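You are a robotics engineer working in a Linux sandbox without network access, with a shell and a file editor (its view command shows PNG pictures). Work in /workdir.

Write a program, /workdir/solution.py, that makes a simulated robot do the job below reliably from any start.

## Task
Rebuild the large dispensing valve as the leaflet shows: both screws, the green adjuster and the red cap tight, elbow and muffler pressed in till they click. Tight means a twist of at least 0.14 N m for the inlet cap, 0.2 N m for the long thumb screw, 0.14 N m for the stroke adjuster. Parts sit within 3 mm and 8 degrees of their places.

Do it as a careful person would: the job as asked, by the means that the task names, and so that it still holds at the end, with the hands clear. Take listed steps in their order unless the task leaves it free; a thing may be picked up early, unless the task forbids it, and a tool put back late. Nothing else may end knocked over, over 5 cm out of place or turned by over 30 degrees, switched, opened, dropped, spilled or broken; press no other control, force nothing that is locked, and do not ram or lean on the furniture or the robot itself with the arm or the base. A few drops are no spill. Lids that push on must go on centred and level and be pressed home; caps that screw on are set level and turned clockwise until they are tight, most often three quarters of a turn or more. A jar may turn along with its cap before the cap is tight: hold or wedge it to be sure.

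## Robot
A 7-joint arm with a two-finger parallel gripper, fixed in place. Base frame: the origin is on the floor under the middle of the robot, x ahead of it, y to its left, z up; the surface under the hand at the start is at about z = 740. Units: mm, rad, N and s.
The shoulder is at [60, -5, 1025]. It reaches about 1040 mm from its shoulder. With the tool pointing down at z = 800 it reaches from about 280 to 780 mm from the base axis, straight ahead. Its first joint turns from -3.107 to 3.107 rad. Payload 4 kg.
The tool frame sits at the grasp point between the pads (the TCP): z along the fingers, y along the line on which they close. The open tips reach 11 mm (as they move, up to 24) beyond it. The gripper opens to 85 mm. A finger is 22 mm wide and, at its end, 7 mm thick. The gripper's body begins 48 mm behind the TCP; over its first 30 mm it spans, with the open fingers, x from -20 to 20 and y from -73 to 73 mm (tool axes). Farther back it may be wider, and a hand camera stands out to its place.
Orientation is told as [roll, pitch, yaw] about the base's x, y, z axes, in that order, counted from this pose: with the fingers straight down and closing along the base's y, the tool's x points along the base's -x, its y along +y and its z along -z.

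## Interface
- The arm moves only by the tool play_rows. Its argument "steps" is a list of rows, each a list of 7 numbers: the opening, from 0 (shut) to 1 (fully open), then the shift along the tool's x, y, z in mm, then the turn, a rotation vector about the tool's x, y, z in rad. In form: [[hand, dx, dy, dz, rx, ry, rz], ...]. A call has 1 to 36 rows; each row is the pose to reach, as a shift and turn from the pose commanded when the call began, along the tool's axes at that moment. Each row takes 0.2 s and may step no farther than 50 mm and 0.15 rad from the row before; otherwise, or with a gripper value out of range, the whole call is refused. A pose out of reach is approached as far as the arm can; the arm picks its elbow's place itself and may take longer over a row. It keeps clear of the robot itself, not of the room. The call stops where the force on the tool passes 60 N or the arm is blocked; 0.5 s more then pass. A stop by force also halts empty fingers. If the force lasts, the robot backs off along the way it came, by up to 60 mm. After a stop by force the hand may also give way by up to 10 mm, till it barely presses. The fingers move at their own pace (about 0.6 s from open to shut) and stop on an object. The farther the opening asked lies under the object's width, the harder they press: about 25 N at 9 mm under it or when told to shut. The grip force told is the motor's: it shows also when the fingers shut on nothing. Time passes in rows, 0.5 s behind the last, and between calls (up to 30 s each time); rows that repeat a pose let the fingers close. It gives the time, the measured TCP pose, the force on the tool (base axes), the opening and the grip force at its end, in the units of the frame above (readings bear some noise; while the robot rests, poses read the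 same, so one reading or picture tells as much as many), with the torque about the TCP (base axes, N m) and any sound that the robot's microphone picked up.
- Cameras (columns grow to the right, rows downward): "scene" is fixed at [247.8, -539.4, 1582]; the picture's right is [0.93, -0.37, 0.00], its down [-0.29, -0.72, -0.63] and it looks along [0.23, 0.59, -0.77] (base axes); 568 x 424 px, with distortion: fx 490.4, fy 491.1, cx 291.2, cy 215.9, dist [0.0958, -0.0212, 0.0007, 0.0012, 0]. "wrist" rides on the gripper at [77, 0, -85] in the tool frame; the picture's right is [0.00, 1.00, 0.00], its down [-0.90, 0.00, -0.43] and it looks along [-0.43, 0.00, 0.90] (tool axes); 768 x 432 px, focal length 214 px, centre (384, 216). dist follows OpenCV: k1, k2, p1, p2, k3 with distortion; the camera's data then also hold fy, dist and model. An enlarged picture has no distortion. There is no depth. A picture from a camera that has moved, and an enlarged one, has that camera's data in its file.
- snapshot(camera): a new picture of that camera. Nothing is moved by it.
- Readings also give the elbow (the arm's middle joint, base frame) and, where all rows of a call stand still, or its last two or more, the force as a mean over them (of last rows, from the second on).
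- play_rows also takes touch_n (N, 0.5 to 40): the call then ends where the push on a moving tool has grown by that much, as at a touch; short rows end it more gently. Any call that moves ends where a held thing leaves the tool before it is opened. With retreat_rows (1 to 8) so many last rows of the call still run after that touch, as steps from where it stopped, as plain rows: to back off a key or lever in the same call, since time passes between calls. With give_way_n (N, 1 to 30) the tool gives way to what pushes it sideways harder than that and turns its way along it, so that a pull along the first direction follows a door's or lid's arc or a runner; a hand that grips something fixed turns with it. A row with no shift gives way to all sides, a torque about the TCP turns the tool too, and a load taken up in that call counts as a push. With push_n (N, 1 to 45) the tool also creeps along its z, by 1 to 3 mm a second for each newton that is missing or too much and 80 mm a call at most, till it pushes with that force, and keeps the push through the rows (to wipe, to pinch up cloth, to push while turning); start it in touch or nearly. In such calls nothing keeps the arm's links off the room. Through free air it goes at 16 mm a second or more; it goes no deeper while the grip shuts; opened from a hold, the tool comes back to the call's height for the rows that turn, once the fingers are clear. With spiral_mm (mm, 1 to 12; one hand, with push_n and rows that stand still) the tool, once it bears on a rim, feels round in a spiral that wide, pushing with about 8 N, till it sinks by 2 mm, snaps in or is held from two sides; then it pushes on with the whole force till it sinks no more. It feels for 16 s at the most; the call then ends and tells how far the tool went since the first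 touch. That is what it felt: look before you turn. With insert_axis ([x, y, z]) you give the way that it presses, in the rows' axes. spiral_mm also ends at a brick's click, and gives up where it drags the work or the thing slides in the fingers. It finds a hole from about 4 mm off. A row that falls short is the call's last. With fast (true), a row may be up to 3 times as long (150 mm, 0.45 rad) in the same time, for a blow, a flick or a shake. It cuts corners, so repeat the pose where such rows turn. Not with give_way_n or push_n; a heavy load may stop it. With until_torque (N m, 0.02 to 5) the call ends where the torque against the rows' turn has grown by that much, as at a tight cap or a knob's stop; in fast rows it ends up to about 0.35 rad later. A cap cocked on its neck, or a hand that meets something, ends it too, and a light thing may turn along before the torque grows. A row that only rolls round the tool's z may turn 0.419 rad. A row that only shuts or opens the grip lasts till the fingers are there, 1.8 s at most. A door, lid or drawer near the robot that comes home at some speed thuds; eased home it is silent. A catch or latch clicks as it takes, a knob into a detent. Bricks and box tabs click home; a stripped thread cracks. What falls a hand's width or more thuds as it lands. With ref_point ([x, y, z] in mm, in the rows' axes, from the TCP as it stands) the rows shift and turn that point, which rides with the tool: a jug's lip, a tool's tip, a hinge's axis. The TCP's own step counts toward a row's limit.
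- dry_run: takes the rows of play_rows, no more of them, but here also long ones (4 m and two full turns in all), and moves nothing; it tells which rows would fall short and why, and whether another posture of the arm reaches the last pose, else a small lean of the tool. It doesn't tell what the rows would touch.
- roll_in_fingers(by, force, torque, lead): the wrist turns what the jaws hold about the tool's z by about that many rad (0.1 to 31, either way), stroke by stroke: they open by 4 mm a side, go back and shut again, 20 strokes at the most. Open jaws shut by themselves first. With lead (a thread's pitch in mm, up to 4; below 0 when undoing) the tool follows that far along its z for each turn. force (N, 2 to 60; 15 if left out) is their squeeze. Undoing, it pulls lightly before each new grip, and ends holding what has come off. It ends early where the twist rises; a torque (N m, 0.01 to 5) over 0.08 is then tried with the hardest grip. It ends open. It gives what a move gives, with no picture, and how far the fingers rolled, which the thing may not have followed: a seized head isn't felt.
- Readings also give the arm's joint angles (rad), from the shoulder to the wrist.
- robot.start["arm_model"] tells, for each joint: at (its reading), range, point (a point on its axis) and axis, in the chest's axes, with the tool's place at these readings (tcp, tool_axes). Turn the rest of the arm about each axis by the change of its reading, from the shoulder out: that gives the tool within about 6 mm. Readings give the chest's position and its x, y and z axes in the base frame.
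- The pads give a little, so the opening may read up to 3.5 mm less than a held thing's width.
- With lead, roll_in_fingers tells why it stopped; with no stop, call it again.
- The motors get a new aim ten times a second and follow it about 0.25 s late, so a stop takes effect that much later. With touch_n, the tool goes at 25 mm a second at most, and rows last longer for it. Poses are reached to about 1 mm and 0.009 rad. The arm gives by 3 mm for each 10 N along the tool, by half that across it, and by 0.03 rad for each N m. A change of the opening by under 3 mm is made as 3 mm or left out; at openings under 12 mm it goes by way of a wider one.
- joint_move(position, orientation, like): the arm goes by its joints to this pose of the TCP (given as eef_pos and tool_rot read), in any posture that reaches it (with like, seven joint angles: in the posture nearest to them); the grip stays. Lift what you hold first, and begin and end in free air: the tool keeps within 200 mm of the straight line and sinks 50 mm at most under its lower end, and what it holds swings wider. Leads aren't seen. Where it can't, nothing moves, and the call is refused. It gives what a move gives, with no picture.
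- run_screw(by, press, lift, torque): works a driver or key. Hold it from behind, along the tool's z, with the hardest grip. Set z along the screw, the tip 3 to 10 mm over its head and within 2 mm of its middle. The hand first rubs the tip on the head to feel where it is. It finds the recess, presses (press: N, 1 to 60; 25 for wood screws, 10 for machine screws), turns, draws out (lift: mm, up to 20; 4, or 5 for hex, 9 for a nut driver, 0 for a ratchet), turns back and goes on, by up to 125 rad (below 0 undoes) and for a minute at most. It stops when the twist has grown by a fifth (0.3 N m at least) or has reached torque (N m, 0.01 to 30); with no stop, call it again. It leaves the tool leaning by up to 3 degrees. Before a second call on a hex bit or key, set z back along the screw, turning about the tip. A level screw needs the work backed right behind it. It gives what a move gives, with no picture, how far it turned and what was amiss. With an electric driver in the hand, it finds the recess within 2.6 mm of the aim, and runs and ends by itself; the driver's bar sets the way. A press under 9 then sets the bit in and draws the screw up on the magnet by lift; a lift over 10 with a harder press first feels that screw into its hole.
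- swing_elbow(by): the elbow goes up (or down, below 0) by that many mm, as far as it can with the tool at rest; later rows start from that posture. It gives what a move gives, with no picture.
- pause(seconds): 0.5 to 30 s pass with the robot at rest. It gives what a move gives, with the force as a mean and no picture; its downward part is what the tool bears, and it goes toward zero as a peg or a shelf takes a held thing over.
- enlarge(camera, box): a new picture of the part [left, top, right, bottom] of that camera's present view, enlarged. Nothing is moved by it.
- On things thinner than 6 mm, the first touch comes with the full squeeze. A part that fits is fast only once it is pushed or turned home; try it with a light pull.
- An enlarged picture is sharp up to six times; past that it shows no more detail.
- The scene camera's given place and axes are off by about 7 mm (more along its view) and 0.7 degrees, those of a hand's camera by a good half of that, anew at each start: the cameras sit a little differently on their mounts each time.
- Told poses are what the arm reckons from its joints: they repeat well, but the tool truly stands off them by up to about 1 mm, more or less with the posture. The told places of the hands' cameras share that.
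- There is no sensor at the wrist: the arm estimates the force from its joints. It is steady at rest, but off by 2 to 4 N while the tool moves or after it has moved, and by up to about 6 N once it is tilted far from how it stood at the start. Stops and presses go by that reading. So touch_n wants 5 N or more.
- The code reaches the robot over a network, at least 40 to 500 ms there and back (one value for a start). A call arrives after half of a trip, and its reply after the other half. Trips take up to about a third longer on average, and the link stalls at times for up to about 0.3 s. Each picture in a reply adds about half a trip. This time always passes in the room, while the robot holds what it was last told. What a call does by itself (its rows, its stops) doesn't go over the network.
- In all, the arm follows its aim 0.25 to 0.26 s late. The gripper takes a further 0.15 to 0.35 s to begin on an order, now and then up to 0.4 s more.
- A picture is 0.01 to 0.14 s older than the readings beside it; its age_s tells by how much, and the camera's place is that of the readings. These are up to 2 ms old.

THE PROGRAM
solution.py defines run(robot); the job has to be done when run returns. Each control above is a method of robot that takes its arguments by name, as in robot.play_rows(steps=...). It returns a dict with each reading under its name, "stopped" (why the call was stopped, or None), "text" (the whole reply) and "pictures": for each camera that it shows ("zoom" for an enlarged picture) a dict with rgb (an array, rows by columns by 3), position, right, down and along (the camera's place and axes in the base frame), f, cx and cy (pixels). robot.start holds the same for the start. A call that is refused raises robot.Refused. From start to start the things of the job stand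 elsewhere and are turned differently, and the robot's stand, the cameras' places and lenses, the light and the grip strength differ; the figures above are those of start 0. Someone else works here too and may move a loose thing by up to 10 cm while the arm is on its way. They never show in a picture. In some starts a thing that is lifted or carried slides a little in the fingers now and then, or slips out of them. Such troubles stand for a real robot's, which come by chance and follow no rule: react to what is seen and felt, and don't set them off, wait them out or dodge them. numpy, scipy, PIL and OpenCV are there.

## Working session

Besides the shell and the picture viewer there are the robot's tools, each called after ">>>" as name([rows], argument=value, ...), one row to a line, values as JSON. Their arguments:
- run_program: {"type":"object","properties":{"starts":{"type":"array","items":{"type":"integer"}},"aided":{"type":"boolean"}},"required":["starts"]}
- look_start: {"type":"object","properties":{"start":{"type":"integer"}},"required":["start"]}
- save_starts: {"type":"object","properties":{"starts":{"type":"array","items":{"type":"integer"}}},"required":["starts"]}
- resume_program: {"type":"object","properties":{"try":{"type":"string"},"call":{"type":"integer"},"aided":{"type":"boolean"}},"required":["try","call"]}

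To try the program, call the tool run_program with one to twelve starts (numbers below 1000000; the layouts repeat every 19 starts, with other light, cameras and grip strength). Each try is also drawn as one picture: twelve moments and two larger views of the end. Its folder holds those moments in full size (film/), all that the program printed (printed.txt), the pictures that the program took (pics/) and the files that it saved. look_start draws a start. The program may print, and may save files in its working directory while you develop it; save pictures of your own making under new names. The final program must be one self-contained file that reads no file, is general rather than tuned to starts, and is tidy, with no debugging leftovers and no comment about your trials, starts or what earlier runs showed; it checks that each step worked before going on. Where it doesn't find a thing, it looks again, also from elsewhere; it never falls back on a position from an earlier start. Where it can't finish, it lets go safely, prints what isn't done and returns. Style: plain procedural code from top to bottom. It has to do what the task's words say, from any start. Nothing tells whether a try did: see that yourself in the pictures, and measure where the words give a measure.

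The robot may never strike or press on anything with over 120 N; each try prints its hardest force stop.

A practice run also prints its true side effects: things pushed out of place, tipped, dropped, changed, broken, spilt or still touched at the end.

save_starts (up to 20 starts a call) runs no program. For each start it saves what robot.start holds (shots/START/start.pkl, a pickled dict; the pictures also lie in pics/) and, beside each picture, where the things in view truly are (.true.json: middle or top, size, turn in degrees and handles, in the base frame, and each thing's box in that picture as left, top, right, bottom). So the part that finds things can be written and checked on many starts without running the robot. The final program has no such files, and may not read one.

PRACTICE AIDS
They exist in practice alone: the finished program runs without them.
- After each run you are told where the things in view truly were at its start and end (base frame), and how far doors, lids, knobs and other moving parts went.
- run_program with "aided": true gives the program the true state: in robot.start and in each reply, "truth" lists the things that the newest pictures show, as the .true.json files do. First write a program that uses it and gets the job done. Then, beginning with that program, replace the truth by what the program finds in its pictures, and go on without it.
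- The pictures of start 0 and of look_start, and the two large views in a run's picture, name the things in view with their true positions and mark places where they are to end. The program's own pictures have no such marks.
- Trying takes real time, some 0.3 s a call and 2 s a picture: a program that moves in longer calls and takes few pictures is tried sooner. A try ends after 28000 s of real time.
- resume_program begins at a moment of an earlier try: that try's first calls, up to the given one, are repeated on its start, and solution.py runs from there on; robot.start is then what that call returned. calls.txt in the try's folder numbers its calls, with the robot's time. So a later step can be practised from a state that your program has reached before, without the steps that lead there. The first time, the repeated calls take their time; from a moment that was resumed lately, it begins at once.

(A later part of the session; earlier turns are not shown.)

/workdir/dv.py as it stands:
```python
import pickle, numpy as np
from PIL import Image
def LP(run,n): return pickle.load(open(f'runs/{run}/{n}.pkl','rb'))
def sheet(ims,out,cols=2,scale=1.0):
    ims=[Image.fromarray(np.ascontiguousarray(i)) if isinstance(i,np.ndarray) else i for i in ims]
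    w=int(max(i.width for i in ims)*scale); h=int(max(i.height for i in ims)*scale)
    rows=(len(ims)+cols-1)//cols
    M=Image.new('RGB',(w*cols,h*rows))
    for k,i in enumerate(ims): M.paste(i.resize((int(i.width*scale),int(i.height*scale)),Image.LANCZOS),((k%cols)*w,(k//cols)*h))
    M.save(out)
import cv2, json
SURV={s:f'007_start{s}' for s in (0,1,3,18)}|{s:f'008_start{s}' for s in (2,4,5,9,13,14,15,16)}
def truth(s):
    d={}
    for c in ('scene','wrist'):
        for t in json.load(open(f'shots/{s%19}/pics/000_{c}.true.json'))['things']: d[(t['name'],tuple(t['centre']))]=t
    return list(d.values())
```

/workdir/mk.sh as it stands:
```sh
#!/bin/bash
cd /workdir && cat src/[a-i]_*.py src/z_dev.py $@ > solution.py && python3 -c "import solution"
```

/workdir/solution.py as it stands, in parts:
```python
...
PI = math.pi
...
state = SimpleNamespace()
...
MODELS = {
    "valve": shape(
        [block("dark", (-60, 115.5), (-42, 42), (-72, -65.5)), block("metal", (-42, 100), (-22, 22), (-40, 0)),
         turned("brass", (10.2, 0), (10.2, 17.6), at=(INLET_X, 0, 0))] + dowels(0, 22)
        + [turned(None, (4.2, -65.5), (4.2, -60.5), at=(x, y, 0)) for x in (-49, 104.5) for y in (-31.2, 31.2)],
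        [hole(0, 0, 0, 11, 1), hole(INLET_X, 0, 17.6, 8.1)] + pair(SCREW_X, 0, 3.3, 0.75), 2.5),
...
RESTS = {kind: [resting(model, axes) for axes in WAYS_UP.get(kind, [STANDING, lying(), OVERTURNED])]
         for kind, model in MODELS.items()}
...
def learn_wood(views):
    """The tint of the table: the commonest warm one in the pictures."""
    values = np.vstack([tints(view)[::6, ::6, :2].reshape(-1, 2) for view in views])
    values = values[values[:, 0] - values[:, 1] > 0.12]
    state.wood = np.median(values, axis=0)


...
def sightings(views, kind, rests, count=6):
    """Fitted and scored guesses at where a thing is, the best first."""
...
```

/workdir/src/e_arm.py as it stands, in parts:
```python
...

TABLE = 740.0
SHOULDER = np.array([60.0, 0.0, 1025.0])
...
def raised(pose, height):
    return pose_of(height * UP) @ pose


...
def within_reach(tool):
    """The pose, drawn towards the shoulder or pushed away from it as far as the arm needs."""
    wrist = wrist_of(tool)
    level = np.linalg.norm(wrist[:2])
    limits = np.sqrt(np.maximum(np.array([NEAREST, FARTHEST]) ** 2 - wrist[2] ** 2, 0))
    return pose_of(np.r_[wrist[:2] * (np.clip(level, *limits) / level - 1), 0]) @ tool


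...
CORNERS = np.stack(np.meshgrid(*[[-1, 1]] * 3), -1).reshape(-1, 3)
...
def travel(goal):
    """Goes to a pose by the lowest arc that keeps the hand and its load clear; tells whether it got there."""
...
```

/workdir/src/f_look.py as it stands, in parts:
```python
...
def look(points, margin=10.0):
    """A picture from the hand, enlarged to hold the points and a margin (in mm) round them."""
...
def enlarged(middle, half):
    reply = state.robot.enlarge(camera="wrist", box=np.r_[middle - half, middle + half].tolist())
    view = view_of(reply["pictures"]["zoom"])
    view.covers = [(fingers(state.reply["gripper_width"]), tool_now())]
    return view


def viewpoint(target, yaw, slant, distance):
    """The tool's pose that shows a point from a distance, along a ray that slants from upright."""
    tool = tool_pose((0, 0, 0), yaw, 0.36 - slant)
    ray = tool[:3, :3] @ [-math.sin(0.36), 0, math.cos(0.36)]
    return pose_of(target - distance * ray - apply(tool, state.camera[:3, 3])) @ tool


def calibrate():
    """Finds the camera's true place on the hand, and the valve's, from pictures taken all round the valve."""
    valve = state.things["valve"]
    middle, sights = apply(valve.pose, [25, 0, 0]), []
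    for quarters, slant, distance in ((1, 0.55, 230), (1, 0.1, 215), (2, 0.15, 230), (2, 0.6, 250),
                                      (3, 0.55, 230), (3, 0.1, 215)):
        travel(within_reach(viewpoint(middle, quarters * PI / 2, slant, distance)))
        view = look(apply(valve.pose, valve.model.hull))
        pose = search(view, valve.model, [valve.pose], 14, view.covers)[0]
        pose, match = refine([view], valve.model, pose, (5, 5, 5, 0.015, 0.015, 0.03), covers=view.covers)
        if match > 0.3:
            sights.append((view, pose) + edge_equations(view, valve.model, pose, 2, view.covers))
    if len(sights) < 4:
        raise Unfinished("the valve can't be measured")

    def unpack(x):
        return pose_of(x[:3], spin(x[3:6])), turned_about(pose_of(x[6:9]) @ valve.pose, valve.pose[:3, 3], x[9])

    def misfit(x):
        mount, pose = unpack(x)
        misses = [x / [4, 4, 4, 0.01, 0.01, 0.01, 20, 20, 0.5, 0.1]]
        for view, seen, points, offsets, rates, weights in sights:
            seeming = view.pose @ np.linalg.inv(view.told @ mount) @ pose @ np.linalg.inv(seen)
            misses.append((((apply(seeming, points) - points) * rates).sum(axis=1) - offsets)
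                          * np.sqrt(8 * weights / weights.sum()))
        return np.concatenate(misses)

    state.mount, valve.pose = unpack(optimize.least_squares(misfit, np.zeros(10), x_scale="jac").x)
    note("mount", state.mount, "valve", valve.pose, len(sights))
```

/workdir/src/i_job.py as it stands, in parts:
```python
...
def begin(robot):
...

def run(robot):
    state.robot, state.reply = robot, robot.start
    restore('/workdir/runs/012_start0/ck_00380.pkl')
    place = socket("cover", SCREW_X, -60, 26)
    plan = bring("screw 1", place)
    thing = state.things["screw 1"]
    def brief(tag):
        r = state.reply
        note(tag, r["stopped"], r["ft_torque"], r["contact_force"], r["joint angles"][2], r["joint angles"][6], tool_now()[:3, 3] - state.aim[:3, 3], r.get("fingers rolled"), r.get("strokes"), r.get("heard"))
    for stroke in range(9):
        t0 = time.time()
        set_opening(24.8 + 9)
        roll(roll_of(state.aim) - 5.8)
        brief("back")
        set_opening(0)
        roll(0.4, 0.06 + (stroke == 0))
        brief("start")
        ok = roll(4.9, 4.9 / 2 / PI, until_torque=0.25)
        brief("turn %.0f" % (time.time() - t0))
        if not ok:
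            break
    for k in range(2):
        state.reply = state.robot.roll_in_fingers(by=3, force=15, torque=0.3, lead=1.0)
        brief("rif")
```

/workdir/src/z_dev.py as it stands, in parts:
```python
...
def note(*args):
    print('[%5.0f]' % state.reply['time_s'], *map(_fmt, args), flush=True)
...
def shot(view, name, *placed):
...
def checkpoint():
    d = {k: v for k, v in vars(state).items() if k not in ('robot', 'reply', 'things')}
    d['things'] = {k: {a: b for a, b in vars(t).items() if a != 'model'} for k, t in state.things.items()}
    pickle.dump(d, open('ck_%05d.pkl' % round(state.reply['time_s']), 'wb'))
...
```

```bash
cd /workdir; cp src/i_job.py src/old_i_job.txt; cat >> src/f_look.py <<'E'


def survey(yaw=PI):
    """Enlarged pictures that cover the table in reach, and a wide one from each of their places."""
    tiles, wides = [], []
    columns = [-310, 20, 350][::1 if state.aim[1, 3] < 0 else -1]
    for x in (310, 480, 650, 820):
        for y in columns:
            middle = np.array([x, y, TABLE])
            tool = viewpoint(middle, yaw, (690 - x) / 1100, 400)
            travel(within_reach(raised(tool, max(0.0, LOOKOUT - tool[2, 3]))))
            tiles.append(look(middle + CORNERS * [125, 225, 0], 0))
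            wides.append(enlarged(state.frame / 2, state.frame / 2))
        columns.reverse()
    return tiles, wides
E
sed -i 's/^TABLE = 740.0/TABLE, LOOKOUT = 740.0, 1035.0/' src/e_arm.py
sed -i 's/misses = \[x \/ \[4, 4, 4, 0.01, 0.01, 0.01, 20, 20, 0.5, 0.1\]\]/misses = [x \/ [4, 4, 4, 0.01, 0.01, 0.01, 20, 20, 0.02, 0.1]]/' src/f_look.py
python3 - <<'E'
s=open('/workdir/src/f_look.py').read()
s=s.replace('''        if match > 0.3:
            sights''','''        shot(view, "cal", (valve.model, pose))
        note("cal", match, pose)
        if match > 0.3:
            sights''')
open('/workdir/src/f_look.py','w').write(s)
s=open('/workdir/src/i_job.py').read()
s=s[:s.index('def run(robot):')]+'''def run(robot):
    begin(robot)
    tiles, wides = survey()
    for k, (a, b) in enumerate(zip(tiles, wides)):
        dump(a, "t%02d" % k)
        dump(b, "w%02d" % k)
    learn_wood(tiles)
    guess = sightings(tiles, "valve", RESTS["valve"])[0]
    note("valve", guess.pose, guess.score, guess.parts)
    state.things["valve"] = SimpleNamespace(kind="valve", model=MODELS["valve"], pose=guess.pose)
    calibrate()
    checkpoint()
'''
open('/workdir/src/i_job.py','w').write(s)
E
cat >> src/z_dev.py <<'E'
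def dump(view, tag):
    pickle.dump(dict(rgb=view.rgb, pose=view.pose, told=view.told, f=view.f, centre=view.centre, tool=view.covers[0][1], width=state.reply['gripper_width'], placed=[]), open('o_' + tag + '.pkl', 'wb'))
E
./mk.sh; grep -n "0.02, 0.1" solution.py
```

```text
665:        misses = [x / [4, 4, 4, 0.01, 0.01, 0.01, 20, 20, 0.02, 0.1]]
```

>>> run_program(starts=[19,20,21,22,23,24,25,26,27,28])

```text
start 19: the program ran to its end; ended at 61 s after 49 calls; force stops 0; side effects: none; picture: runs/019_start19/film.png
truly, at the start (base frame, mm): carbide seat middle [512.0, 265.0, 749.0], turned -171.0 degrees; lantern ring middle [531.0, -117.0, 747.0], turned -157.0 degrees; stem packing middle [322.0, 54.0, 746.0], turned 122.0 degrees; isolator plate middle [641.0, -68.0, 746.0], turned -3.0 degrees; air cylinder middle [353.0, -213.0, 767.0], turned 40.0 degrees; buffer ring middle [447.0, 218.0, 746.0], turned 150.0 degrees; closing spring middle [662.0, 16.0, 753.0], turned -165.0 degrees; spring cup middle [409.0, 49.0, 745.0], turned -129.0 degrees; cylinder cover middle [476.0, -241.0, 755.0], turned 113.0 degrees; inlet strainer middle [412.0, -65.0, 754.0], turned 67.0 degrees; needle piston middle [348.0, -96.0, 754.0], turned -165.0 degrees; inlet cap middle [674.0, 77.0, 755.0], turned 119.0 degrees; long thumb screw middle [618.0, -188.0, 803.0], turned -90.0 degrees; long thumb screw middle [618.0, -312.0, 803.0], turned -90.0 degrees; stroke adjuster middle [350.0, 227.0, 751.0], turned -41.0 degrees; air elbow middle [414.0, 110.0, 746.0], turned 109.0 degrees
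truly, at the end (base frame, mm): carbide seat middle [512.0, 265.0, 749.0], turned -171.0 degrees; lantern ring middle [531.0, -117.0, 747.0], turned -157.0 degrees; stem packing middle [322.0, 54.0, 746.0], turned 122.0 degrees; isolator plate middle [641.0, -68.0, 746.0], turned -3.0 degrees; air cylinder middle [353.0, -213.0, 767.0], turned 40.0 degrees; buffer ring middle [447.0, 218.0, 746.0], turned 150.0 degrees; closing spring middle [662.0, 16.0, 753.0], turned -165.0 degrees; spring cup middle [409.0, 49.0, 745.0], turned -129.0 degrees; cylinder cover middle [476.0, -241.0, 755.0], turned 113.0 degrees; inlet strainer middle [412.0, -65.0, 754.0], turned 67.0 degrees; needle piston middle [348.0, -96.0, 754.0], turned -165.0 degrees; inlet cap middle [674.0, 77.0, 755.0], turned 119.0 degrees; long thumb screw middle [618.0, -188.0, 803.0], turned -90.0 degrees; long thumb screw middle [618.0, -312.0, 803.0], turned -90.0 degrees; stroke adjuster middle [350.0, 227.0, 751.0], turned -41.0 degrees; air elbow middle [414.0, 110.0, 746.0], turned 109.0 degrees
[   35] valve <[518.1, -22.18, 812.01] [-0.0003, -0.0018, 1.5675]> 0.41 (0.5100307398774316, 0.8014689478349946, np.float64(0.992534065246582))
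[   46] cal 0.63 <[517.03, -20.01, 814.38] [-0.0011, 0.002, 1.5738]>
[   48] cal 0.61 <[516.82, -19.21, 814.62] [-0.0005, 0.0046, 1.5728]>
[   52] cal 0.52 <[517.2, -21.72, 813.21] [0.0013, -0.0022, 1.5737]>
[   54] cal 0.53 <[518.09, -21.72, 814.1] [-0.0041, 0.0022, 1.5746]>
[   58] cal 0.53 <[520.01, -21.75, 813.92] [0.0045, -0.0051, 1.5707]>
[   61] cal 0.62 <[519.88, -21.47, 814.71] [0.0002, -0.0033, 1.5725]>
[   61] mount <[-1.51, -1.75, 1.52] [-0.0006, 0.0004, -0.0034]> valve <[518.52, -20.39, 812.01] [-0.0003, -0.0018, 1.5762]> 6

start 20: the program ran to its end; ended at 64 s after 49 calls; force stops 0; side effects: none; picture: runs/019_start20/film.png
truly, at the start (base frame, mm): carbide seat middle [449.0, 313.0, 749.0], turned -85.0 degrees; lantern ring middle [517.0, 475.0, 747.0], turned 151.0 degrees; stem packing middle [666.0, 469.0, 746.0], turned 11.0 degrees; isolator plate middle [448.0, -233.0, 746.0], turned -88.0 degrees; air cylinder middle [493.0, -24.0, 767.0], turned 76.0 degrees; buffer ring middle [316.0, 24.0, 746.0], turned 42.0 degrees; closing spring middle [459.0, 237.0, 753.0], turned -41.0 degrees; spring cup middle [377.0, 385.0, 745.0], turned 9.0 degrees; cylinder cover middle [376.0, 149.0, 755.0], turned 156.0 degrees; inlet strainer middle [669.0, 22.0, 754.0], turned -155.0 degrees; needle piston middle [386.0, -14.0, 754.0], turned -170.0 degrees; inlet cap middle [456.0, 406.0, 755.0], turned -165.0 degrees; long thumb screw middle [618.0, -38.0, 803.0], turned -90.0 degrees; long thumb screw middle [618.0, -162.0, 803.0], turned -90.0 degrees; stroke adjuster middle [397.0, 242.0, 750.0], turned -138.0 degrees; air elbow middle [665.0, 158.0, 746.0], turned -73.0 degrees
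truly, at the end (base frame, mm): carbide seat middle [449.0, 313.0, 749.0], turned -85.0 degrees; lantern ring middle [517.0, 475.0, 747.0], turned 151.0 degrees; stem packing middle [666.0, 469.0, 746.0], turned 11.0 degrees; isolator plate middle [448.0, -233.0, 746.0], turned -88.0 degrees; air cylinder middle [493.0, -24.0, 767.0], turned 76.0 degrees; buffer ring middle [316.0, 24.0, 746.0], turned 42.0 degrees; closing spring middle [459.0, 237.0, 753.0], turned -41.0 degrees; spring cup middle [377.0, 385.0, 745.0], turned 9.0 degrees; cylinder cover middle [376.0, 149.0, 755.0], turned 156.0 degrees; needle piston middle [386.0, -14.0, 754.0], turned -170.0 degrees; inlet cap middle [456.0, 406.0, 755.0], turned -165.0 degrees; long thumb screw middle [618.0, -38.0, 803.0], turned -90.0 degrees; long thumb screw middle [618.0, -162.0, 803.0], turned -90.0 degrees; stroke adjuster middle [397.0, 242.0, 750.0], turned -138.0 degrees; air elbow middle [665.0, 158.0, 746.0], turned -73.0 degrees; exhaust muffler middle [587.0, 371.0, 749.0], turned -175.0 degrees
[   36] valve <[518.03, 130.69, 812.0] [-0.0002, -0.0022, 1.5671]> 0.45 (0.5551728428624284, 0.8310301151617652, np.float64(0.9482576847076416))
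[   48] cal 0.70 <[517.94, 128.46, 814.27] [0.0021, -0.0063, 1.5672]>
[   51] cal 0.68 <[518.0, 129.31, 814.89] [-0.0022, -0.0024, 1.5671]>
[   55] cal 0.67 <[518.09, 129.36, 813.98] [-0.0011, 0.0029, 1.5681]>
[   57] cal 0.63 <[518.7, 129.16, 813.92] [0.0017, 0.0073, 1.5703]>
[   62] cal 0.64 <[518.01, 130.0, 814.1] [-0.0044, 0.0038, 1.5668]>
[   64] cal 0.68 <[518.4, 129.46, 814.69] [-0.0029, 0.004, 1.5682]>
[   64] mount <[-0.01, 0.56, 2.14] [0.0048, -0.0001, -0.0027]> valve <[518.16, 129.3, 812.01] [-0.0002, -0.0022, 1.5703]> 6

start 21: the program ran to its end; ended at 85 s after 49 calls; force stops 0; side effects: none; picture: runs/019_start21/film.png
truly, at the start (base frame, mm): carbide seat middle [688.0, 340.0, 749.0], turned -142.0 degrees; lantern ring middle [424.0, 248.0, 747.0], turned 7.0 degrees; stem packing middle [497.0, 283.0, 746.0], turned -69.0 degrees; isolator plate middle [357.0, 80.0, 746.0], turned 174.0 degrees; air cylinder middle [517.0, -289.0, 767.0], turned 162.0 degrees; buffer ring middle [612.0, 21.0, 746.0], turned -176.0 degrees; closing spring middle [447.0, 59.0, 753.0], turned 74.0 degrees; spring cup middle [397.0, 201.0, 745.0], turned 2.0 degrees; cylinder cover middle [432.0, -179.0, 755.0], turned 150.0 degrees; inlet strainer middle [415.0, 298.0, 754.0], turned -141.0 degrees; needle piston middle [623.0, 92.0, 754.0], turned 128.0 degrees; inlet cap middle [615.0, -78.0, 755.0], turned -146.0 degrees; long thumb screw middle [618.0, -188.0, 803.0], turned -90.0 degrees; long thumb screw middle [618.0, -312.0, 803.0], turned -90.0 degrees; stroke adjuster middle [493.0, 153.0, 751.0], turned -162.0 degrees; air elbow middle [399.0, 141.0, 746.0], turned -27.0 degrees
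truly, at the end (base frame, mm): carbide seat middle [688.0, 340.0, 749.0], turned -142.0 degrees; lantern ring middle [424.0, 248.0, 747.0], turned 7.0 degrees; stem packing middle [497.0, 283.0, 746.0], turned -69.0 degrees; isolator plate middle [357.0, 80.0, 746.0], turned 174.0 degrees; air cylinder middle [517.0, -289.0, 767.0], turned 162.0 degrees; buffer ring middle [612.0, 21.0, 746.0], turned -176.0 degrees; closing spring middle [447.0, 59.0, 753.0], turned 74.0 degrees; spring cup middle [397.0, 201.0, 745.0], turned 2.0 degrees; cylinder cover middle [432.0, -179.0, 755.0], turned 150.0 degrees; inlet strainer middle [415.0, 298.0, 754.0], turned -141.0 degrees; needle piston middle [623.0, 92.0, 754.0], turned 128.0 degrees; inlet cap middle [615.0, -78.0, 755.0], turned -146.0 degrees; long thumb screw middle [618.0, -188.0, 803.0], turned -90.0 degrees; long thumb screw middle [618.0, -312.0, 803.0], turned -90.0 degrees; stroke adjuster middle [493.0, 153.0, 751.0], turned -162.0 degrees; air elbow middle [399.0, 141.0, 746.0], turned -27.0 degrees
[   49] valve <[519.17, -19.23, 812.01] [-0.0005, 0.0008, 1.573]> 0.43 (0.5496552840055116, 0.7847989408823467, np.float64(0.9973834037780762))
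[   65] cal 0.70 <[519.85, -20.84, 813.0] [0.0013, -0.0079, 1.5751]>
[   68] cal 0.69 <[519.67, -20.88, 813.69] [0.0004, -0.002, 1.5767]>
[   73] cal 0.68 <[519.43, -18.9, 812.8] [0.001, -0.0008, 1.5762]>
[   76] cal 0.66 <[519.37, -18.63, 812.64] [0.0025, 0.0062, 1.5777]>
[   81] cal 0.59 <[517.4, -19.9, 813.1] [0.0026, 0.0017, 1.5733]>
[   84] cal 0.67 <[517.68, -19.11, 813.94] [-0.0061, 0.0065, 1.5768]>
[   84] mount <[0.46, 1.13, 1.05] [0.0035, 0.0031, -0.0009]> valve <[518.78, -20.05, 812.01] [-0.0005, 0.0008, 1.5778]> 6

start 22: the program crashed; ended at 67 s after 50 calls; force stops 0; side effects: none; picture: runs/019_start22/film.png
truly, at the start (base frame, mm): carbide seat middle [623.0, 314.0, 749.0], turned 153.0 degrees; lantern ring middle [369.0, 185.0, 747.0], turned 179.0 degrees; stem packing middle [347.0, 74.0, 746.0], turned -54.0 degrees; isolator plate middle [614.0, -60.0, 746.0], turned -131.0 degrees; air cylinder middle [439.0, -127.0, 767.0], turned -175.0 degrees; buffer ring middle [744.0, 349.0, 746.0], turned 61.0 degrees; closing spring middle [390.0, 118.0, 753.0], turned -127.0 degrees; spring cup middle [360.0, 288.0, 745.0], turned -118.0 degrees; cylinder cover middle [382.0, -253.0, 755.0], turned 48.0 degrees; inlet strainer middle [300.0, 40.0, 754.0], turned 71.0 degrees; needle piston middle [365.0, -403.0, 754.0], turned 9.0 degrees; inlet cap middle [454.0, 177.0, 755.0], turned 135.0 degrees; long thumb screw middle [568.0, -188.0, 803.0], turned -90.0 degrees; long thumb screw middle [568.0, -312.0, 803.0], turned -90.0 degrees; stroke adjuster middle [537.0, 16.0, 751.0], turned -67.0 degrees; air elbow middle [450.0, 297.0, 746.0], turned -24.0 degrees
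truly, at the end (base frame, mm): lantern ring middle [369.0, 185.0, 747.0], turned 179.0 degrees; stem packing middle [347.0, 74.0, 746.0], turned -54.0 degrees; isolator plate middle [614.0, -60.0, 746.0], turned -131.0 degrees; air cylinder middle [439.0, -127.0, 767.0], turned -175.0 degrees; buffer ring middle [744.0, 349.0, 746.0], turned 61.0 degrees; closing spring middle [390.0, 118.0, 753.0], turned -127.0 degrees; cylinder cover middle [382.0, -253.0, 755.0], turned 48.0 degrees; inlet strainer middle [300.0, 40.0, 754.0], turned 71.0 degrees; needle piston middle [365.0, -403.0, 754.0], turned 9.0 degrees; inlet cap middle [454.0, 177.0, 755.0], turned 135.0 degrees; long thumb screw middle [568.0, -188.0, 803.0], turned -90.0 degrees; long thumb screw middle [568.0, -312.0, 803.0], turned -90.0 degrees; stroke adjuster middle [537.0, 16.0, 751.0], turned -67.0 degrees; exhaust muffler middle [514.0, 248.0, 749.0], turned 113.0 degrees; blue air tube middle [438.0, -440.0, 766.0]; blue elbow middle [310.0, -440.0, 765.0], turned -90.0 degrees
[   38] valve <[374.73, -283.21, 812.0] [-0.0007, -0.0002, 0.8319]> 0.04 (0.13376045838095277, 0.27047256782346596, np.float64(0.9689407348632812))
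[   51] cal 0.27 <[367.38, -295.23, 812.06] [-0.0072, -0.005, 0.8328]>
[   54] cal 0.28 <[362.38, -286.85, 812.06] [0.0005, 0.0031, 0.8307]>
[   58] cal 0.30 <[363.65, -278.68, 811.9] [0.0108, 0.0024, 0.8337]>
[   60] cal 0.25 <[386.34, -283.95, 810.99] [0.001, -0.0051, 0.8283]>
[   64] cal 0.27 <[371.35, -293.19, 812.68] [0.0016, -0.0028, 0.8318]>
[   67] cal 0.27 <[364.82, -274.62, 812.29] [0.0019, 0.0024, 0.8319]>
Traceback (most recent call last):
  File "solution.py", line 1204, in run
    calibrate()
    ~~~~~~~~~^^
  File "solution.py", line 658, in calibrate
    raise Unfinished("the valve can't be measured")
<run_path>.Unfinished: the valve can't be measured

start 23: the program ran to its end; ended at 65 s after 49 calls; force stops 0; side effects: none; picture: runs/019_start23/film.png
truly, at the start (base frame, mm): carbide seat middle [466.0, 156.0, 749.0], turned 54.0 degrees; lantern ring middle [566.0, 286.0, 747.0], turned 129.0 degrees; stem packing middle [834.0, 378.0, 746.0], turned -114.0 degrees; isolator plate middle [451.0, -90.0, 746.0], turned -32.0 degrees; air cylinder middle [592.0, -207.0, 767.0], turned 170.0 degrees; buffer ring middle [681.0, 73.0, 746.0], turned 148.0 degrees; closing spring middle [540.0, 415.0, 753.0], turned -140.0 degrees; spring cup middle [632.0, 419.0, 745.0], turned 94.0 degrees; cylinder cover middle [566.0, -45.0, 755.0], turned -91.0 degrees; inlet strainer middle [612.0, 337.0, 754.0], turned 19.0 degrees; needle piston middle [475.0, 62.0, 754.0], turned 71.0 degrees; inlet cap middle [666.0, 16.0, 755.0], turned -117.0 degrees; long thumb screw middle [718.0, -38.0, 803.0], turned -90.0 degrees; long thumb screw middle [718.0, -162.0, 803.0], turned -90.0 degrees; stroke adjuster middle [489.0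, 313.0, 751.0], turned 131.0 degrees; air elbow middle [719.0, 224.0, 746.0], turned 31.0 degrees
truly, at the end (base frame, mm): carbide seat middle [466.0, 156.0, 749.0], turned 54.0 degrees; lantern ring middle [566.0, 286.0, 747.0], turned 129.0 degrees; isolator plate middle [451.0, -90.0, 746.0], turned -32.0 degrees; air cylinder middle [592.0, -207.0, 767.0], turned 170.0 degrees; buffer ring middle [681.0, 73.0, 746.0], turned 148.0 degrees; closing spring middle [540.0, 415.0, 753.0], turned -140.0 degrees; spring cup middle [632.0, 419.0, 745.0], turned 94.0 degrees; cylinder cover middle [566.0, -45.0, 755.0], turned -91.0 degrees; inlet strainer middle [612.0, 337.0, 754.0], turned 19.0 degrees; needle piston middle [475.0, 62.0, 754.0], turned 71.0 degrees; inlet cap middle [666.0, 16.0, 755.0], turned -117.0 degrees; long thumb screw middle [718.0, -38.0, 803.0], turned -90.0 degrees; long thumb screw middle [718.0, -162.0, 803.0], turned -90.0 degrees; stroke adjuster middle [489.0, 313.0, 751.0], turned 131.0 degrees; air elbow middle [719.0, 224.0, 746.0], turned 31.0 degrees; exhaust muffler middle [668.0, 369.0, 749.0], turned 161.0 degrees
[   37] valve <[621.54, 129.93, 812.01] [0.0005, -0.002, 1.5668]> 0.45 (0.5360160327149237, 0.858841940463434, np.float64(0.9572591781616211))
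[   48] cal 0.73 <[615.51, 128.07, 812.49] [-0.0027, -0.0006, 1.5713]>
[   51] cal 0.67 <[615.33, 127.85, 813.89] [-0.003, 0.0017, 1.5718]>
[   56] cal 0.62 <[621.08, 128.62, 812.91] [-0.0019, -0.0004, 1.573]>
[   59] cal 0.62 <[621.05, 128.89, 811.77] [-0.0008, -0.0039, 1.5727]>
[   63] cal 0.67 <[620.07, 135.03, 811.97] [0.0019, -0.0004, 1.5718]>
[   65] cal 0.68 <[620.42, 134.4, 813.82] [0.0039, -0.0047, 1.5721]>
[   65] mount <[-2.07, 2.54, 1.85] [-0.0011, -0.0025, 0.0067]> valve <[617.65, 131.27, 812.01] [0.0005, -0.002, 1.5654]> 6

start 24: the program crashed; ended at 69 s after 49 calls; force stops 0; side effects: none; picture: runs/019_start24/film.png
truly, at the start (base frame, mm): carbide seat middle [395.0, 256.0, 749.0], turned -99.0 degrees; lantern ring middle [511.0, -165.0, 747.0], turned 155.0 degrees; stem packing middle [348.0, 205.0, 746.0], turned -90.0 degrees; isolator plate middle [716.0, -344.0, 746.0], turned 12.0 degrees; air cylinder middle [355.0, -209.0, 767.0], turned 32.0 degrees; buffer ring middle [583.0, 125.0, 746.0], turned -142.0 degrees; closing spring middle [461.0, 320.0, 753.0], turned 47.0 degrees; spring cup middle [310.0, 249.0, 745.0], turned -24.0 degrees; cylinder cover middle [393.0, -31.0, 755.0], turned -17.0 degrees; inlet strainer middle [600.0, 80.0, 754.0], turned 19.0 degrees; needle piston middle [537.0, -326.0, 754.0], turned 162.0 degrees; inlet cap middle [683.0, -20.0, 755.0], turned 178.0 degrees; long thumb screw middle [618.0, -188.0, 803.0], turned -90.0 degrees; long thumb screw middle [618.0, -312.0, 803.0], turned -90.0 degrees; stroke adjuster middle [627.0, 18.0, 751.0], turned 90.0 degrees; air elbow middle [416.0, 58.0, 746.0], turned -20.0 degrees
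truly, at the end (base frame, mm): carbide seat middle [395.0, 256.0, 749.0], turned -99.0 degrees; lantern ring middle [511.0, -165.0, 747.0], turned 155.0 degrees; stem packing middle [348.0, 205.0, 746.0], turned -90.0 degrees; isolator plate middle [716.0, -344.0, 746.0], turned 12.0 degrees; air cylinder middle [355.0, -209.0, 767.0], turned 32.0 degrees; buffer ring middle [583.0, 125.0, 746.0], turned -142.0 degrees; spring cup middle [310.0, 249.0, 745.0], turned -24.0 degrees; cylinder cover middle [393.0, -31.0, 755.0], turned -17.0 degrees; inlet strainer middle [600.0, 80.0, 754.0], turned 19.0 degrees; needle piston middle [537.0, -326.0, 754.0], turned 162.0 degrees; inlet cap middle [683.0, -20.0, 755.0], turned 178.0 degrees; long thumb screw middle [618.0, -188.0, 803.0], turned -90.0 degrees; long thumb screw middle [618.0, -312.0, 803.0], turned -90.0 degrees; stroke adjuster middle [627.0, 18.0, 751.0], turned 90.0 degrees; air elbow middle [416.0, 58.0, 746.0], turned -20.0 degrees; exhaust muffler middle [439.0, 77.0, 749.0], turned 19.0 degrees
[   40] valve <[430.8, -26.77, 812.0] [0.0001, -0.0002, 2.8247]> 0.03 (0.10408915174805643, 0.28154595631935947, np.float64(0.9349580492292132))
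[   52] cal 0.21 <[428.41, -23.88, 812.08] [-0.0085, -0.0023, 2.8202]>
[   55] cal 0.18 <[425.66, -39.6, 811.78] [0.0036, 0.0017, 2.8247]>
[   59] cal 0.24 <[433.76, -39.93, 812.41] [-0.0043, 0.0068, 2.8261]>
[   62] cal 0.25 <[439.51, -36.79, 811.79] [0.0002, 0.0055, 2.8274]>
[   66] cal 0.20 <[425.27, -13.86, 812.22] [-0.004, -0.0004, 2.8213]>
[   69] cal 0.22 <[428.69, -27.38, 811.73] [-0.0013, 0.0023, 2.8263]>
Traceback (most recent call last):
  File "solution.py", line 1204, in run
    calibrate()
    ~~~~~~~~~^^
  File "solution.py", line 658, in calibrate
    raise Unfinished("the valve can't be measured")
<run_path>.Unfinished: the valve can't be measured

start 25: the program ran to its end; ended at 78 s after 49 calls; force stops 0; side effects: none; picture: runs/019_start25/film.png
truly, at the start (base frame, mm): carbide seat middle [591.0, 189.0, 749.0], turned 87.0 degrees; lantern ring middle [672.0, 366.0, 747.0], turned -95.0 degrees; stem packing middle [391.0, 354.0, 746.0], turned -69.0 degrees; isolator plate middle [311.0, 77.0, 746.0], turned 34.0 degrees; air cylinder middle [472.0, -128.0, 767.0], turned 151.0 degrees; buffer ring middle [498.0, 332.0, 746.0], turned 54.0 degrees; closing spring middle [414.0, 271.0, 753.0], turned -175.0 degrees; spring cup middle [265.0, 258.0, 745.0], turned 112.0 degrees; cylinder cover middle [450.0, -26.0, 755.0], turned -4.0 degrees; inlet strainer middle [509.0, 229.0, 754.0], turned -150.0 degrees; needle piston middle [461.0, -274.0, 754.0], turned -79.0 degrees; inlet cap middle [462.0, 248.0, 755.0], turned 167.0 degrees; long thumb screw middle [568.0, -88.0, 803.0], turned -90.0 degrees; long thumb screw middle [568.0, -212.0, 803.0], turned -90.0 degrees; stroke adjuster middle [632.0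, 89.0, 751.0], turned 62.0 degrees; air elbow middle [332.0, 424.0, 746.0], turned -50.0 degrees
truly, at the end (base frame, mm): carbide seat middle [591.0, 189.0, 749.0], turned 87.0 degrees; lantern ring middle [672.0, 366.0, 747.0], turned -95.0 degrees; stem packing middle [391.0, 354.0, 746.0], turned -69.0 degrees; isolator plate middle [311.0, 77.0, 746.0], turned 34.0 degrees; air cylinder middle [472.0, -128.0, 767.0], turned 151.0 degrees; buffer ring middle [498.0, 332.0, 746.0], turned 54.0 degrees; closing spring middle [414.0, 271.0, 753.0], turned -175.0 degrees; spring cup middle [265.0, 258.0, 745.0], turned 112.0 degrees; cylinder cover middle [450.0, -26.0, 755.0], turned -4.0 degrees; inlet strainer middle [509.0, 229.0, 754.0], turned -150.0 degrees; needle piston middle [461.0, -274.0, 754.0], turned -79.0 degrees; inlet cap middle [462.0, 248.0, 755.0], turned 167.0 degrees; long thumb screw middle [568.0, -88.0, 803.0], turned -90.0 degrees; long thumb screw middle [568.0, -212.0, 803.0], turned -90.0 degrees; stroke adjuster middle [632.0, 89.0, 751.0], turned 62.0 degrees; air elbow middle [332.0, 424.0, 746.0], turned -50.0 degrees
[   46] valve <[467.32, 84.72, 812.0] [-0.0005, 0.0003, 1.5724]> 0.60 (0.6563086726540733, 0.913923172672271, np.float64(1.0))
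[   58] cal 0.73 <[473.93, 81.95, 812.24] [-0.0011, -0.0046, 1.5723]>
[   61] cal 0.72 <[473.95, 81.62, 811.81] [-0.0029, -0.0027, 1.5731]>
[   66] cal 0.65 <[467.44, 85.37, 812.09] [-0.002, 0.0024, 1.5733]>
[   69] cal 0.63 <[466.63, 85.07, 811.83] [0.0025, 0.001, 1.5727]>
[   74] cal 0.66 <[463.89, 78.74, 813.45] [-0.0071, 0.0043, 1.5719]>
[   77] cal 0.72 <[464.0, 78.52, 812.04] [-0.004, 0.0007, 1.5724]>
[   77] mount <[4.86, -0.82, -0.74] [0.0033, 0.0007, -0.0001]> valve <[469.0, 80.13, 812.0] [-0.0005, 0.0003, 1.5733]> 6

start 26: the program ran to its end; ended at 86 s after 49 calls; force stops 0; side effects: none; picture: runs/019_start26/film.png
truly, at the start (base frame, mm): carbide seat middle [650.0, -33.0, 749.0], turned 69.0 degrees; lantern ring middle [459.0, -121.0, 747.0], turned -144.0 degrees; stem packing middle [427.0, 65.0, 746.0], turned -178.0 degrees; isolator plate middle [421.0, -302.0, 746.0], turned 50.0 degrees; air cylinder middle [453.0, -402.0, 767.0], turned -3.0 degrees; buffer ring middle [322.0, 197.0, 746.0], turned -127.0 degrees; closing spring middle [515.0, 187.0, 753.0], turned 138.0 degrees; spring cup middle [450.0, -28.0, 745.0], turned 132.0 degrees; cylinder cover middle [333.0, 63.0, 755.0], turned 76.0 degrees; inlet strainer middle [399.0, 22.0, 754.0], turned -113.0 degrees; needle piston middle [374.0, -169.0, 754.0], turned 142.0 degrees; inlet cap middle [402.0, 245.0, 755.0], turned -141.0 degrees; long thumb screw middle [618.0, -188.0, 803.0], turned -90.0 degrees; long thumb screw middle [618.0, -312.0, 803.0], turned -90.0 degrees; stroke adjuster middle [461.0, 127.0, 751.0], turned 114.0 degrees; air elbow middle [532.0, 240.0, 746.0], turned -9.0 degrees
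truly, at the end (base frame, mm): carbide seat middle [650.0, -33.0, 749.0], turned 69.0 degrees; lantern ring middle [459.0, -121.0, 747.0], turned -144.0 degrees; stem packing middle [427.0, 65.0, 746.0], turned -178.0 degrees; isolator plate middle [421.0, -302.0, 746.0], turned 50.0 degrees; air cylinder middle [453.0, -402.0, 767.0], turned -3.0 degrees; buffer ring middle [322.0, 197.0, 746.0], turned -127.0 degrees; closing spring middle [515.0, 187.0, 753.0], turned 138.0 degrees; spring cup middle [450.0, -28.0, 745.0], turned 132.0 degrees; cylinder cover middle [333.0, 63.0, 755.0], turned 76.0 degrees; inlet strainer middle [399.0, 22.0, 754.0], turned -113.0 degrees; needle piston middle [374.0, -169.0, 754.0], turned 142.0 degrees; inlet cap middle [402.0, 245.0, 755.0], turned -141.0 degrees; long thumb screw middle [618.0, -188.0, 803.0], turned -90.0 degrees; stroke adjuster middle [461.0, 127.0, 751.0], turned 114.0 degrees; air elbow middle [532.0, 240.0, 746.0], turned -9.0 degrees; exhaust muffler middle [678.0, 156.0, 749.0], turned 3.0 degrees
[   50] valve <[519.07, -19.54, 811.99] [-0.0007, -0.0003, 1.5746]> 0.43 (0.6046079559500234, 0.7192058950912186, np.float64(0.9948772430419922))
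[   67] cal 0.71 <[517.62, -19.36, 809.19] [-0.0058, 0.0013, 1.573]>
[   70] cal 0.69 <[517.6, -21.21, 809.31] [-0.0065, 0.004, 1.5753]>
[   75] cal 0.60 <[518.53, -19.83, 809.4] [0.0001, -0.0004, 1.575]>
[   78] cal 0.39 <[518.54, -18.98, 811.93] [0.0075, 0.0098, 1.5768]>
[   83] cal 0.57 <[517.68, -18.85, 810.68] [0.0036, 0.0053, 1.5737]>
[   86] cal 0.68 <[517.82, -18.82, 809.6] [0.0026, 0.005, 1.575]>
[   86] mount <[-0.79, 1.73, -1.84] [0.0016, 0.0033, 0.001]> valve <[517.6, -19.75, 812.0] [-0.0007, -0.0003, 1.575]> 6

start 27: the program ran to its end; ended at 69 s after 49 calls; force stops 0; side effects: none; picture: runs/019_start27/film.png
truly, at the start (base frame, mm): carbide seat middle [328.0, -18.0, 749.0], turned 13.0 degrees; lantern ring middle [430.0, 167.0, 747.0], turned 98.0 degrees; stem packing middle [330.0, -60.0, 746.0], turned 178.0 degrees; isolator plate middle [649.0, 72.0, 746.0], turned 141.0 degrees; air cylinder middle [494.0, -375.0, 767.0], turned -47.0 degrees; buffer ring middle [321.0, 196.0, 746.0], turned -161.0 degrees; closing spring middle [489.0, 159.0, 753.0], turned 121.0 degrees; spring cup middle [542.0, 220.0, 745.0], turned 71.0 degrees; cylinder cover middle [455.0, -230.0, 755.0], turned -99.0 degrees; inlet strainer middle [569.0, 315.0, 754.0], turned 159.0 degrees; needle piston middle [511.0, -114.0, 754.0], turned 90.0 degrees; inlet cap middle [399.0, 83.0, 755.0], turned 75.0 degrees; long thumb screw middle [618.0, -188.0, 803.0], turned -90.0 degrees; long thumb screw middle [618.0, -312.0, 803.0], turned -90.0 degrees; stroke adjuster middle [453.0, 272.0, 751.0], turned 84.0 degrees; air elbow middle [556.0, 98.0, 746.0], turned -97.0 degrees
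truly, at the end (base frame, mm): carbide seat middle [328.0, -18.0, 749.0], turned 13.0 degrees; lantern ring middle [430.0, 167.0, 747.0], turned 98.0 degrees; stem packing middle [330.0, -60.0, 746.0], turned 178.0 degrees; isolator plate middle [649.0, 72.0, 746.0], turned 141.0 degrees; air cylinder middle [494.0, -375.0, 767.0], turned -47.0 degrees; buffer ring middle [321.0, 196.0, 746.0], turned -161.0 degrees; closing spring middle [489.0, 159.0, 753.0], turned 121.0 degrees; spring cup middle [542.0, 220.0, 745.0], turned 71.0 degrees; cylinder cover middle [455.0, -230.0, 755.0], turned -99.0 degrees; inlet strainer middle [569.0, 315.0, 754.0], turned 159.0 degrees; needle piston middle [511.0, -114.0, 754.0], turned 90.0 degrees; inlet cap middle [399.0, 83.0, 755.0], turned 75.0 degrees; long thumb screw middle [618.0, -188.0, 803.0], turned -90.0 degrees; long thumb screw middle [618.0, -312.0, 803.0], turned -90.0 degrees; stroke adjuster middle [453.0, 272.0, 751.0], turned 84.0 degrees; air elbow middle [556.0, 98.0, 746.0], turned -97.0 degrees
[   37] valve <[520.78, -18.95, 811.99] [-0.0003, -0.0007, 1.5687]> 0.36 (0.5483224986348639, 0.6918396663479188, np.float64(0.9214669227600097))
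[   53] cal 0.70 <[518.04, -19.5, 808.13] [-0.0011, 0.0042, 1.5714]>
[   55] cal 0.68 <[518.02, -21.57, 808.49] [-0.0011, 0.0039, 1.5699]>
[   60] cal 0.49 <[520.42, -18.89, 809.06] [-0.008, 0.0044, 1.5707]>
[   62] cal 0.36 <[519.98, -17.86, 811.38] [0.0044, 0.0073, 1.5712]>
[   66] cal 0.52 <[518.15, -16.81, 809.58] [-0.0011, -0.0035, 1.5694]>
[   69] cal 0.62 <[517.76, -15.97, 809.35] [-0.0043, -0.0027, 1.5711]>
[   69] mount <[0.83, 2.67, -1.84] [-0.0007, -0.0035, 0.002]> valve <[517.86, -18.59, 812.0] [-0.0003, -0.0007, 1.5672]> 6

start 28: the program ran to its end; ended at 64 s after 49 calls; force stops 0; side effects: none; picture: runs/019_start28/film.png
truly, at the start (base frame, mm): carbide seat middle [738.0, -35.0, 749.0], turned 67.0 degrees; lantern ring middle [470.0, -23.0, 747.0], turned 88.0 degrees; stem packing middle [543.0, 150.0, 746.0], turned -172.0 degrees; isolator plate middle [440.0, -376.0, 746.0], turned 143.0 degrees; air cylinder middle [574.0, -407.0, 767.0], turned -63.0 degrees; buffer ring middle [708.0, 34.0, 746.0], turned 53.0 degrees; closing spring middle [759.0, 29.0, 753.0], turned -174.0 degrees; spring cup middle [443.0, 246.0, 745.0], turned -60.0 degrees; cylinder cover middle [592.0, -172.0, 755.0], turned 154.0 degrees; inlet strainer middle [606.0, 189.0, 754.0], turned -6.0 degrees; needle piston middle [469.0, -225.0, 754.0], turned -5.0 degrees; inlet cap middle [596.0, 136.0, 755.0], turned -130.0 degrees; long thumb screw middle [718.0, -238.0, 803.0], turned -90.0 degrees; long thumb screw middle [718.0, -362.0, 803.0], turned -90.0 degrees; stroke adjuster middle [473.0, 308.0, 751.0], turned -170.0 degrees; air elbow middle [773.0, 109.0, 746.0], turned -100.0 degrees
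truly, at the end (base frame, mm): carbide seat middle [738.0, -35.0, 749.0], turned 67.0 degrees; lantern ring middle [470.0, -23.0, 747.0], turned 88.0 degrees; stem packing middle [543.0, 150.0, 746.0], turned -172.0 degrees; isolator plate middle [440.0, -376.0, 746.0], turned 143.0 degrees; air cylinder middle [574.0, -407.0, 767.0], turned -63.0 degrees; buffer ring middle [708.0, 34.0, 746.0], turned 53.0 degrees; closing spring middle [759.0, 29.0, 753.0], turned -174.0 degrees; spring cup middle [443.0, 246.0, 745.0], turned -60.0 degrees; cylinder cover middle [592.0, -172.0, 755.0], turned 154.0 degrees; inlet strainer middle [606.0, 189.0, 754.0], turned -6.0 degrees; needle piston middle [469.0, -225.0, 754.0], turned -5.0 degrees; inlet cap middle [596.0, 136.0, 755.0], turned -130.0 degrees; long thumb screw middle [718.0, -238.0, 803.0], turned -90.0 degrees; stroke adjuster middle [473.0, 308.0, 751.0], turned -170.0 degrees; air elbow middle [773.0, 109.0, 746.0], turned -100.0 degrees; exhaust muffler middle [519.0, -10.0, 749.0], turned -56.0 degrees
[   36] valve <[621.16, -68.29, 811.99] [0.0009, 0.0005, 1.569]> 0.39 (0.5102132847690674, 0.7802021943564059, np.float64(0.9674732208251953))
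[   48] cal 0.57 <[617.6, -70.9, 807.77] [0.0065, -0.0021, 1.5697]>
[   50] cal 0.52 <[617.52, -71.47, 807.48] [0.0004, 0.0031, 1.5679]>
[   54] cal 0.39 <[620.96, -69.89, 810.53] [-0.0085, 0.0022, 1.5695]>
[   57] cal 0.32 <[620.0, -69.93, 810.98] [-0.0029, -0.0054, 1.569]>
[   62] cal 0.50 <[619.2, -67.2, 808.34] [-0.0037, -0.0003, 1.5675]>
[   64] cal 0.54 <[619.19, -65.94, 807.74] [-0.0022, -0.0019, 1.5676]>
[   64] mount <[0.44, 1.57, -2.11] [-0.0054, -0.0061, 0.0044]> valve <[618.12, -68.96, 812.0] [0.0009, 0.0005, 1.5631]> 6
```

```bash
cd /workdir; cat > sv.py <<'E'
import sys
from dv import *
run=sys.argv[1]; p=sys.argv[2]
ims=[LP(run,'o_%s%02d'%(p,k))['rgb'] for k in range(12)]
print([i.shape for i in ims][:2],[round(LP(run,'o_%s%02d'%(p,k))['f']) for k in range(12)])
sheet(ims,'v/o.png',3,0.66)
E
python3 sv.py 019_start22 t
```

```text
[(432, 768, 3), (432, 768, 3)] [600, 598, 599, 623, 624, 624, 655, 658, 656, 688, 688, 688]
```

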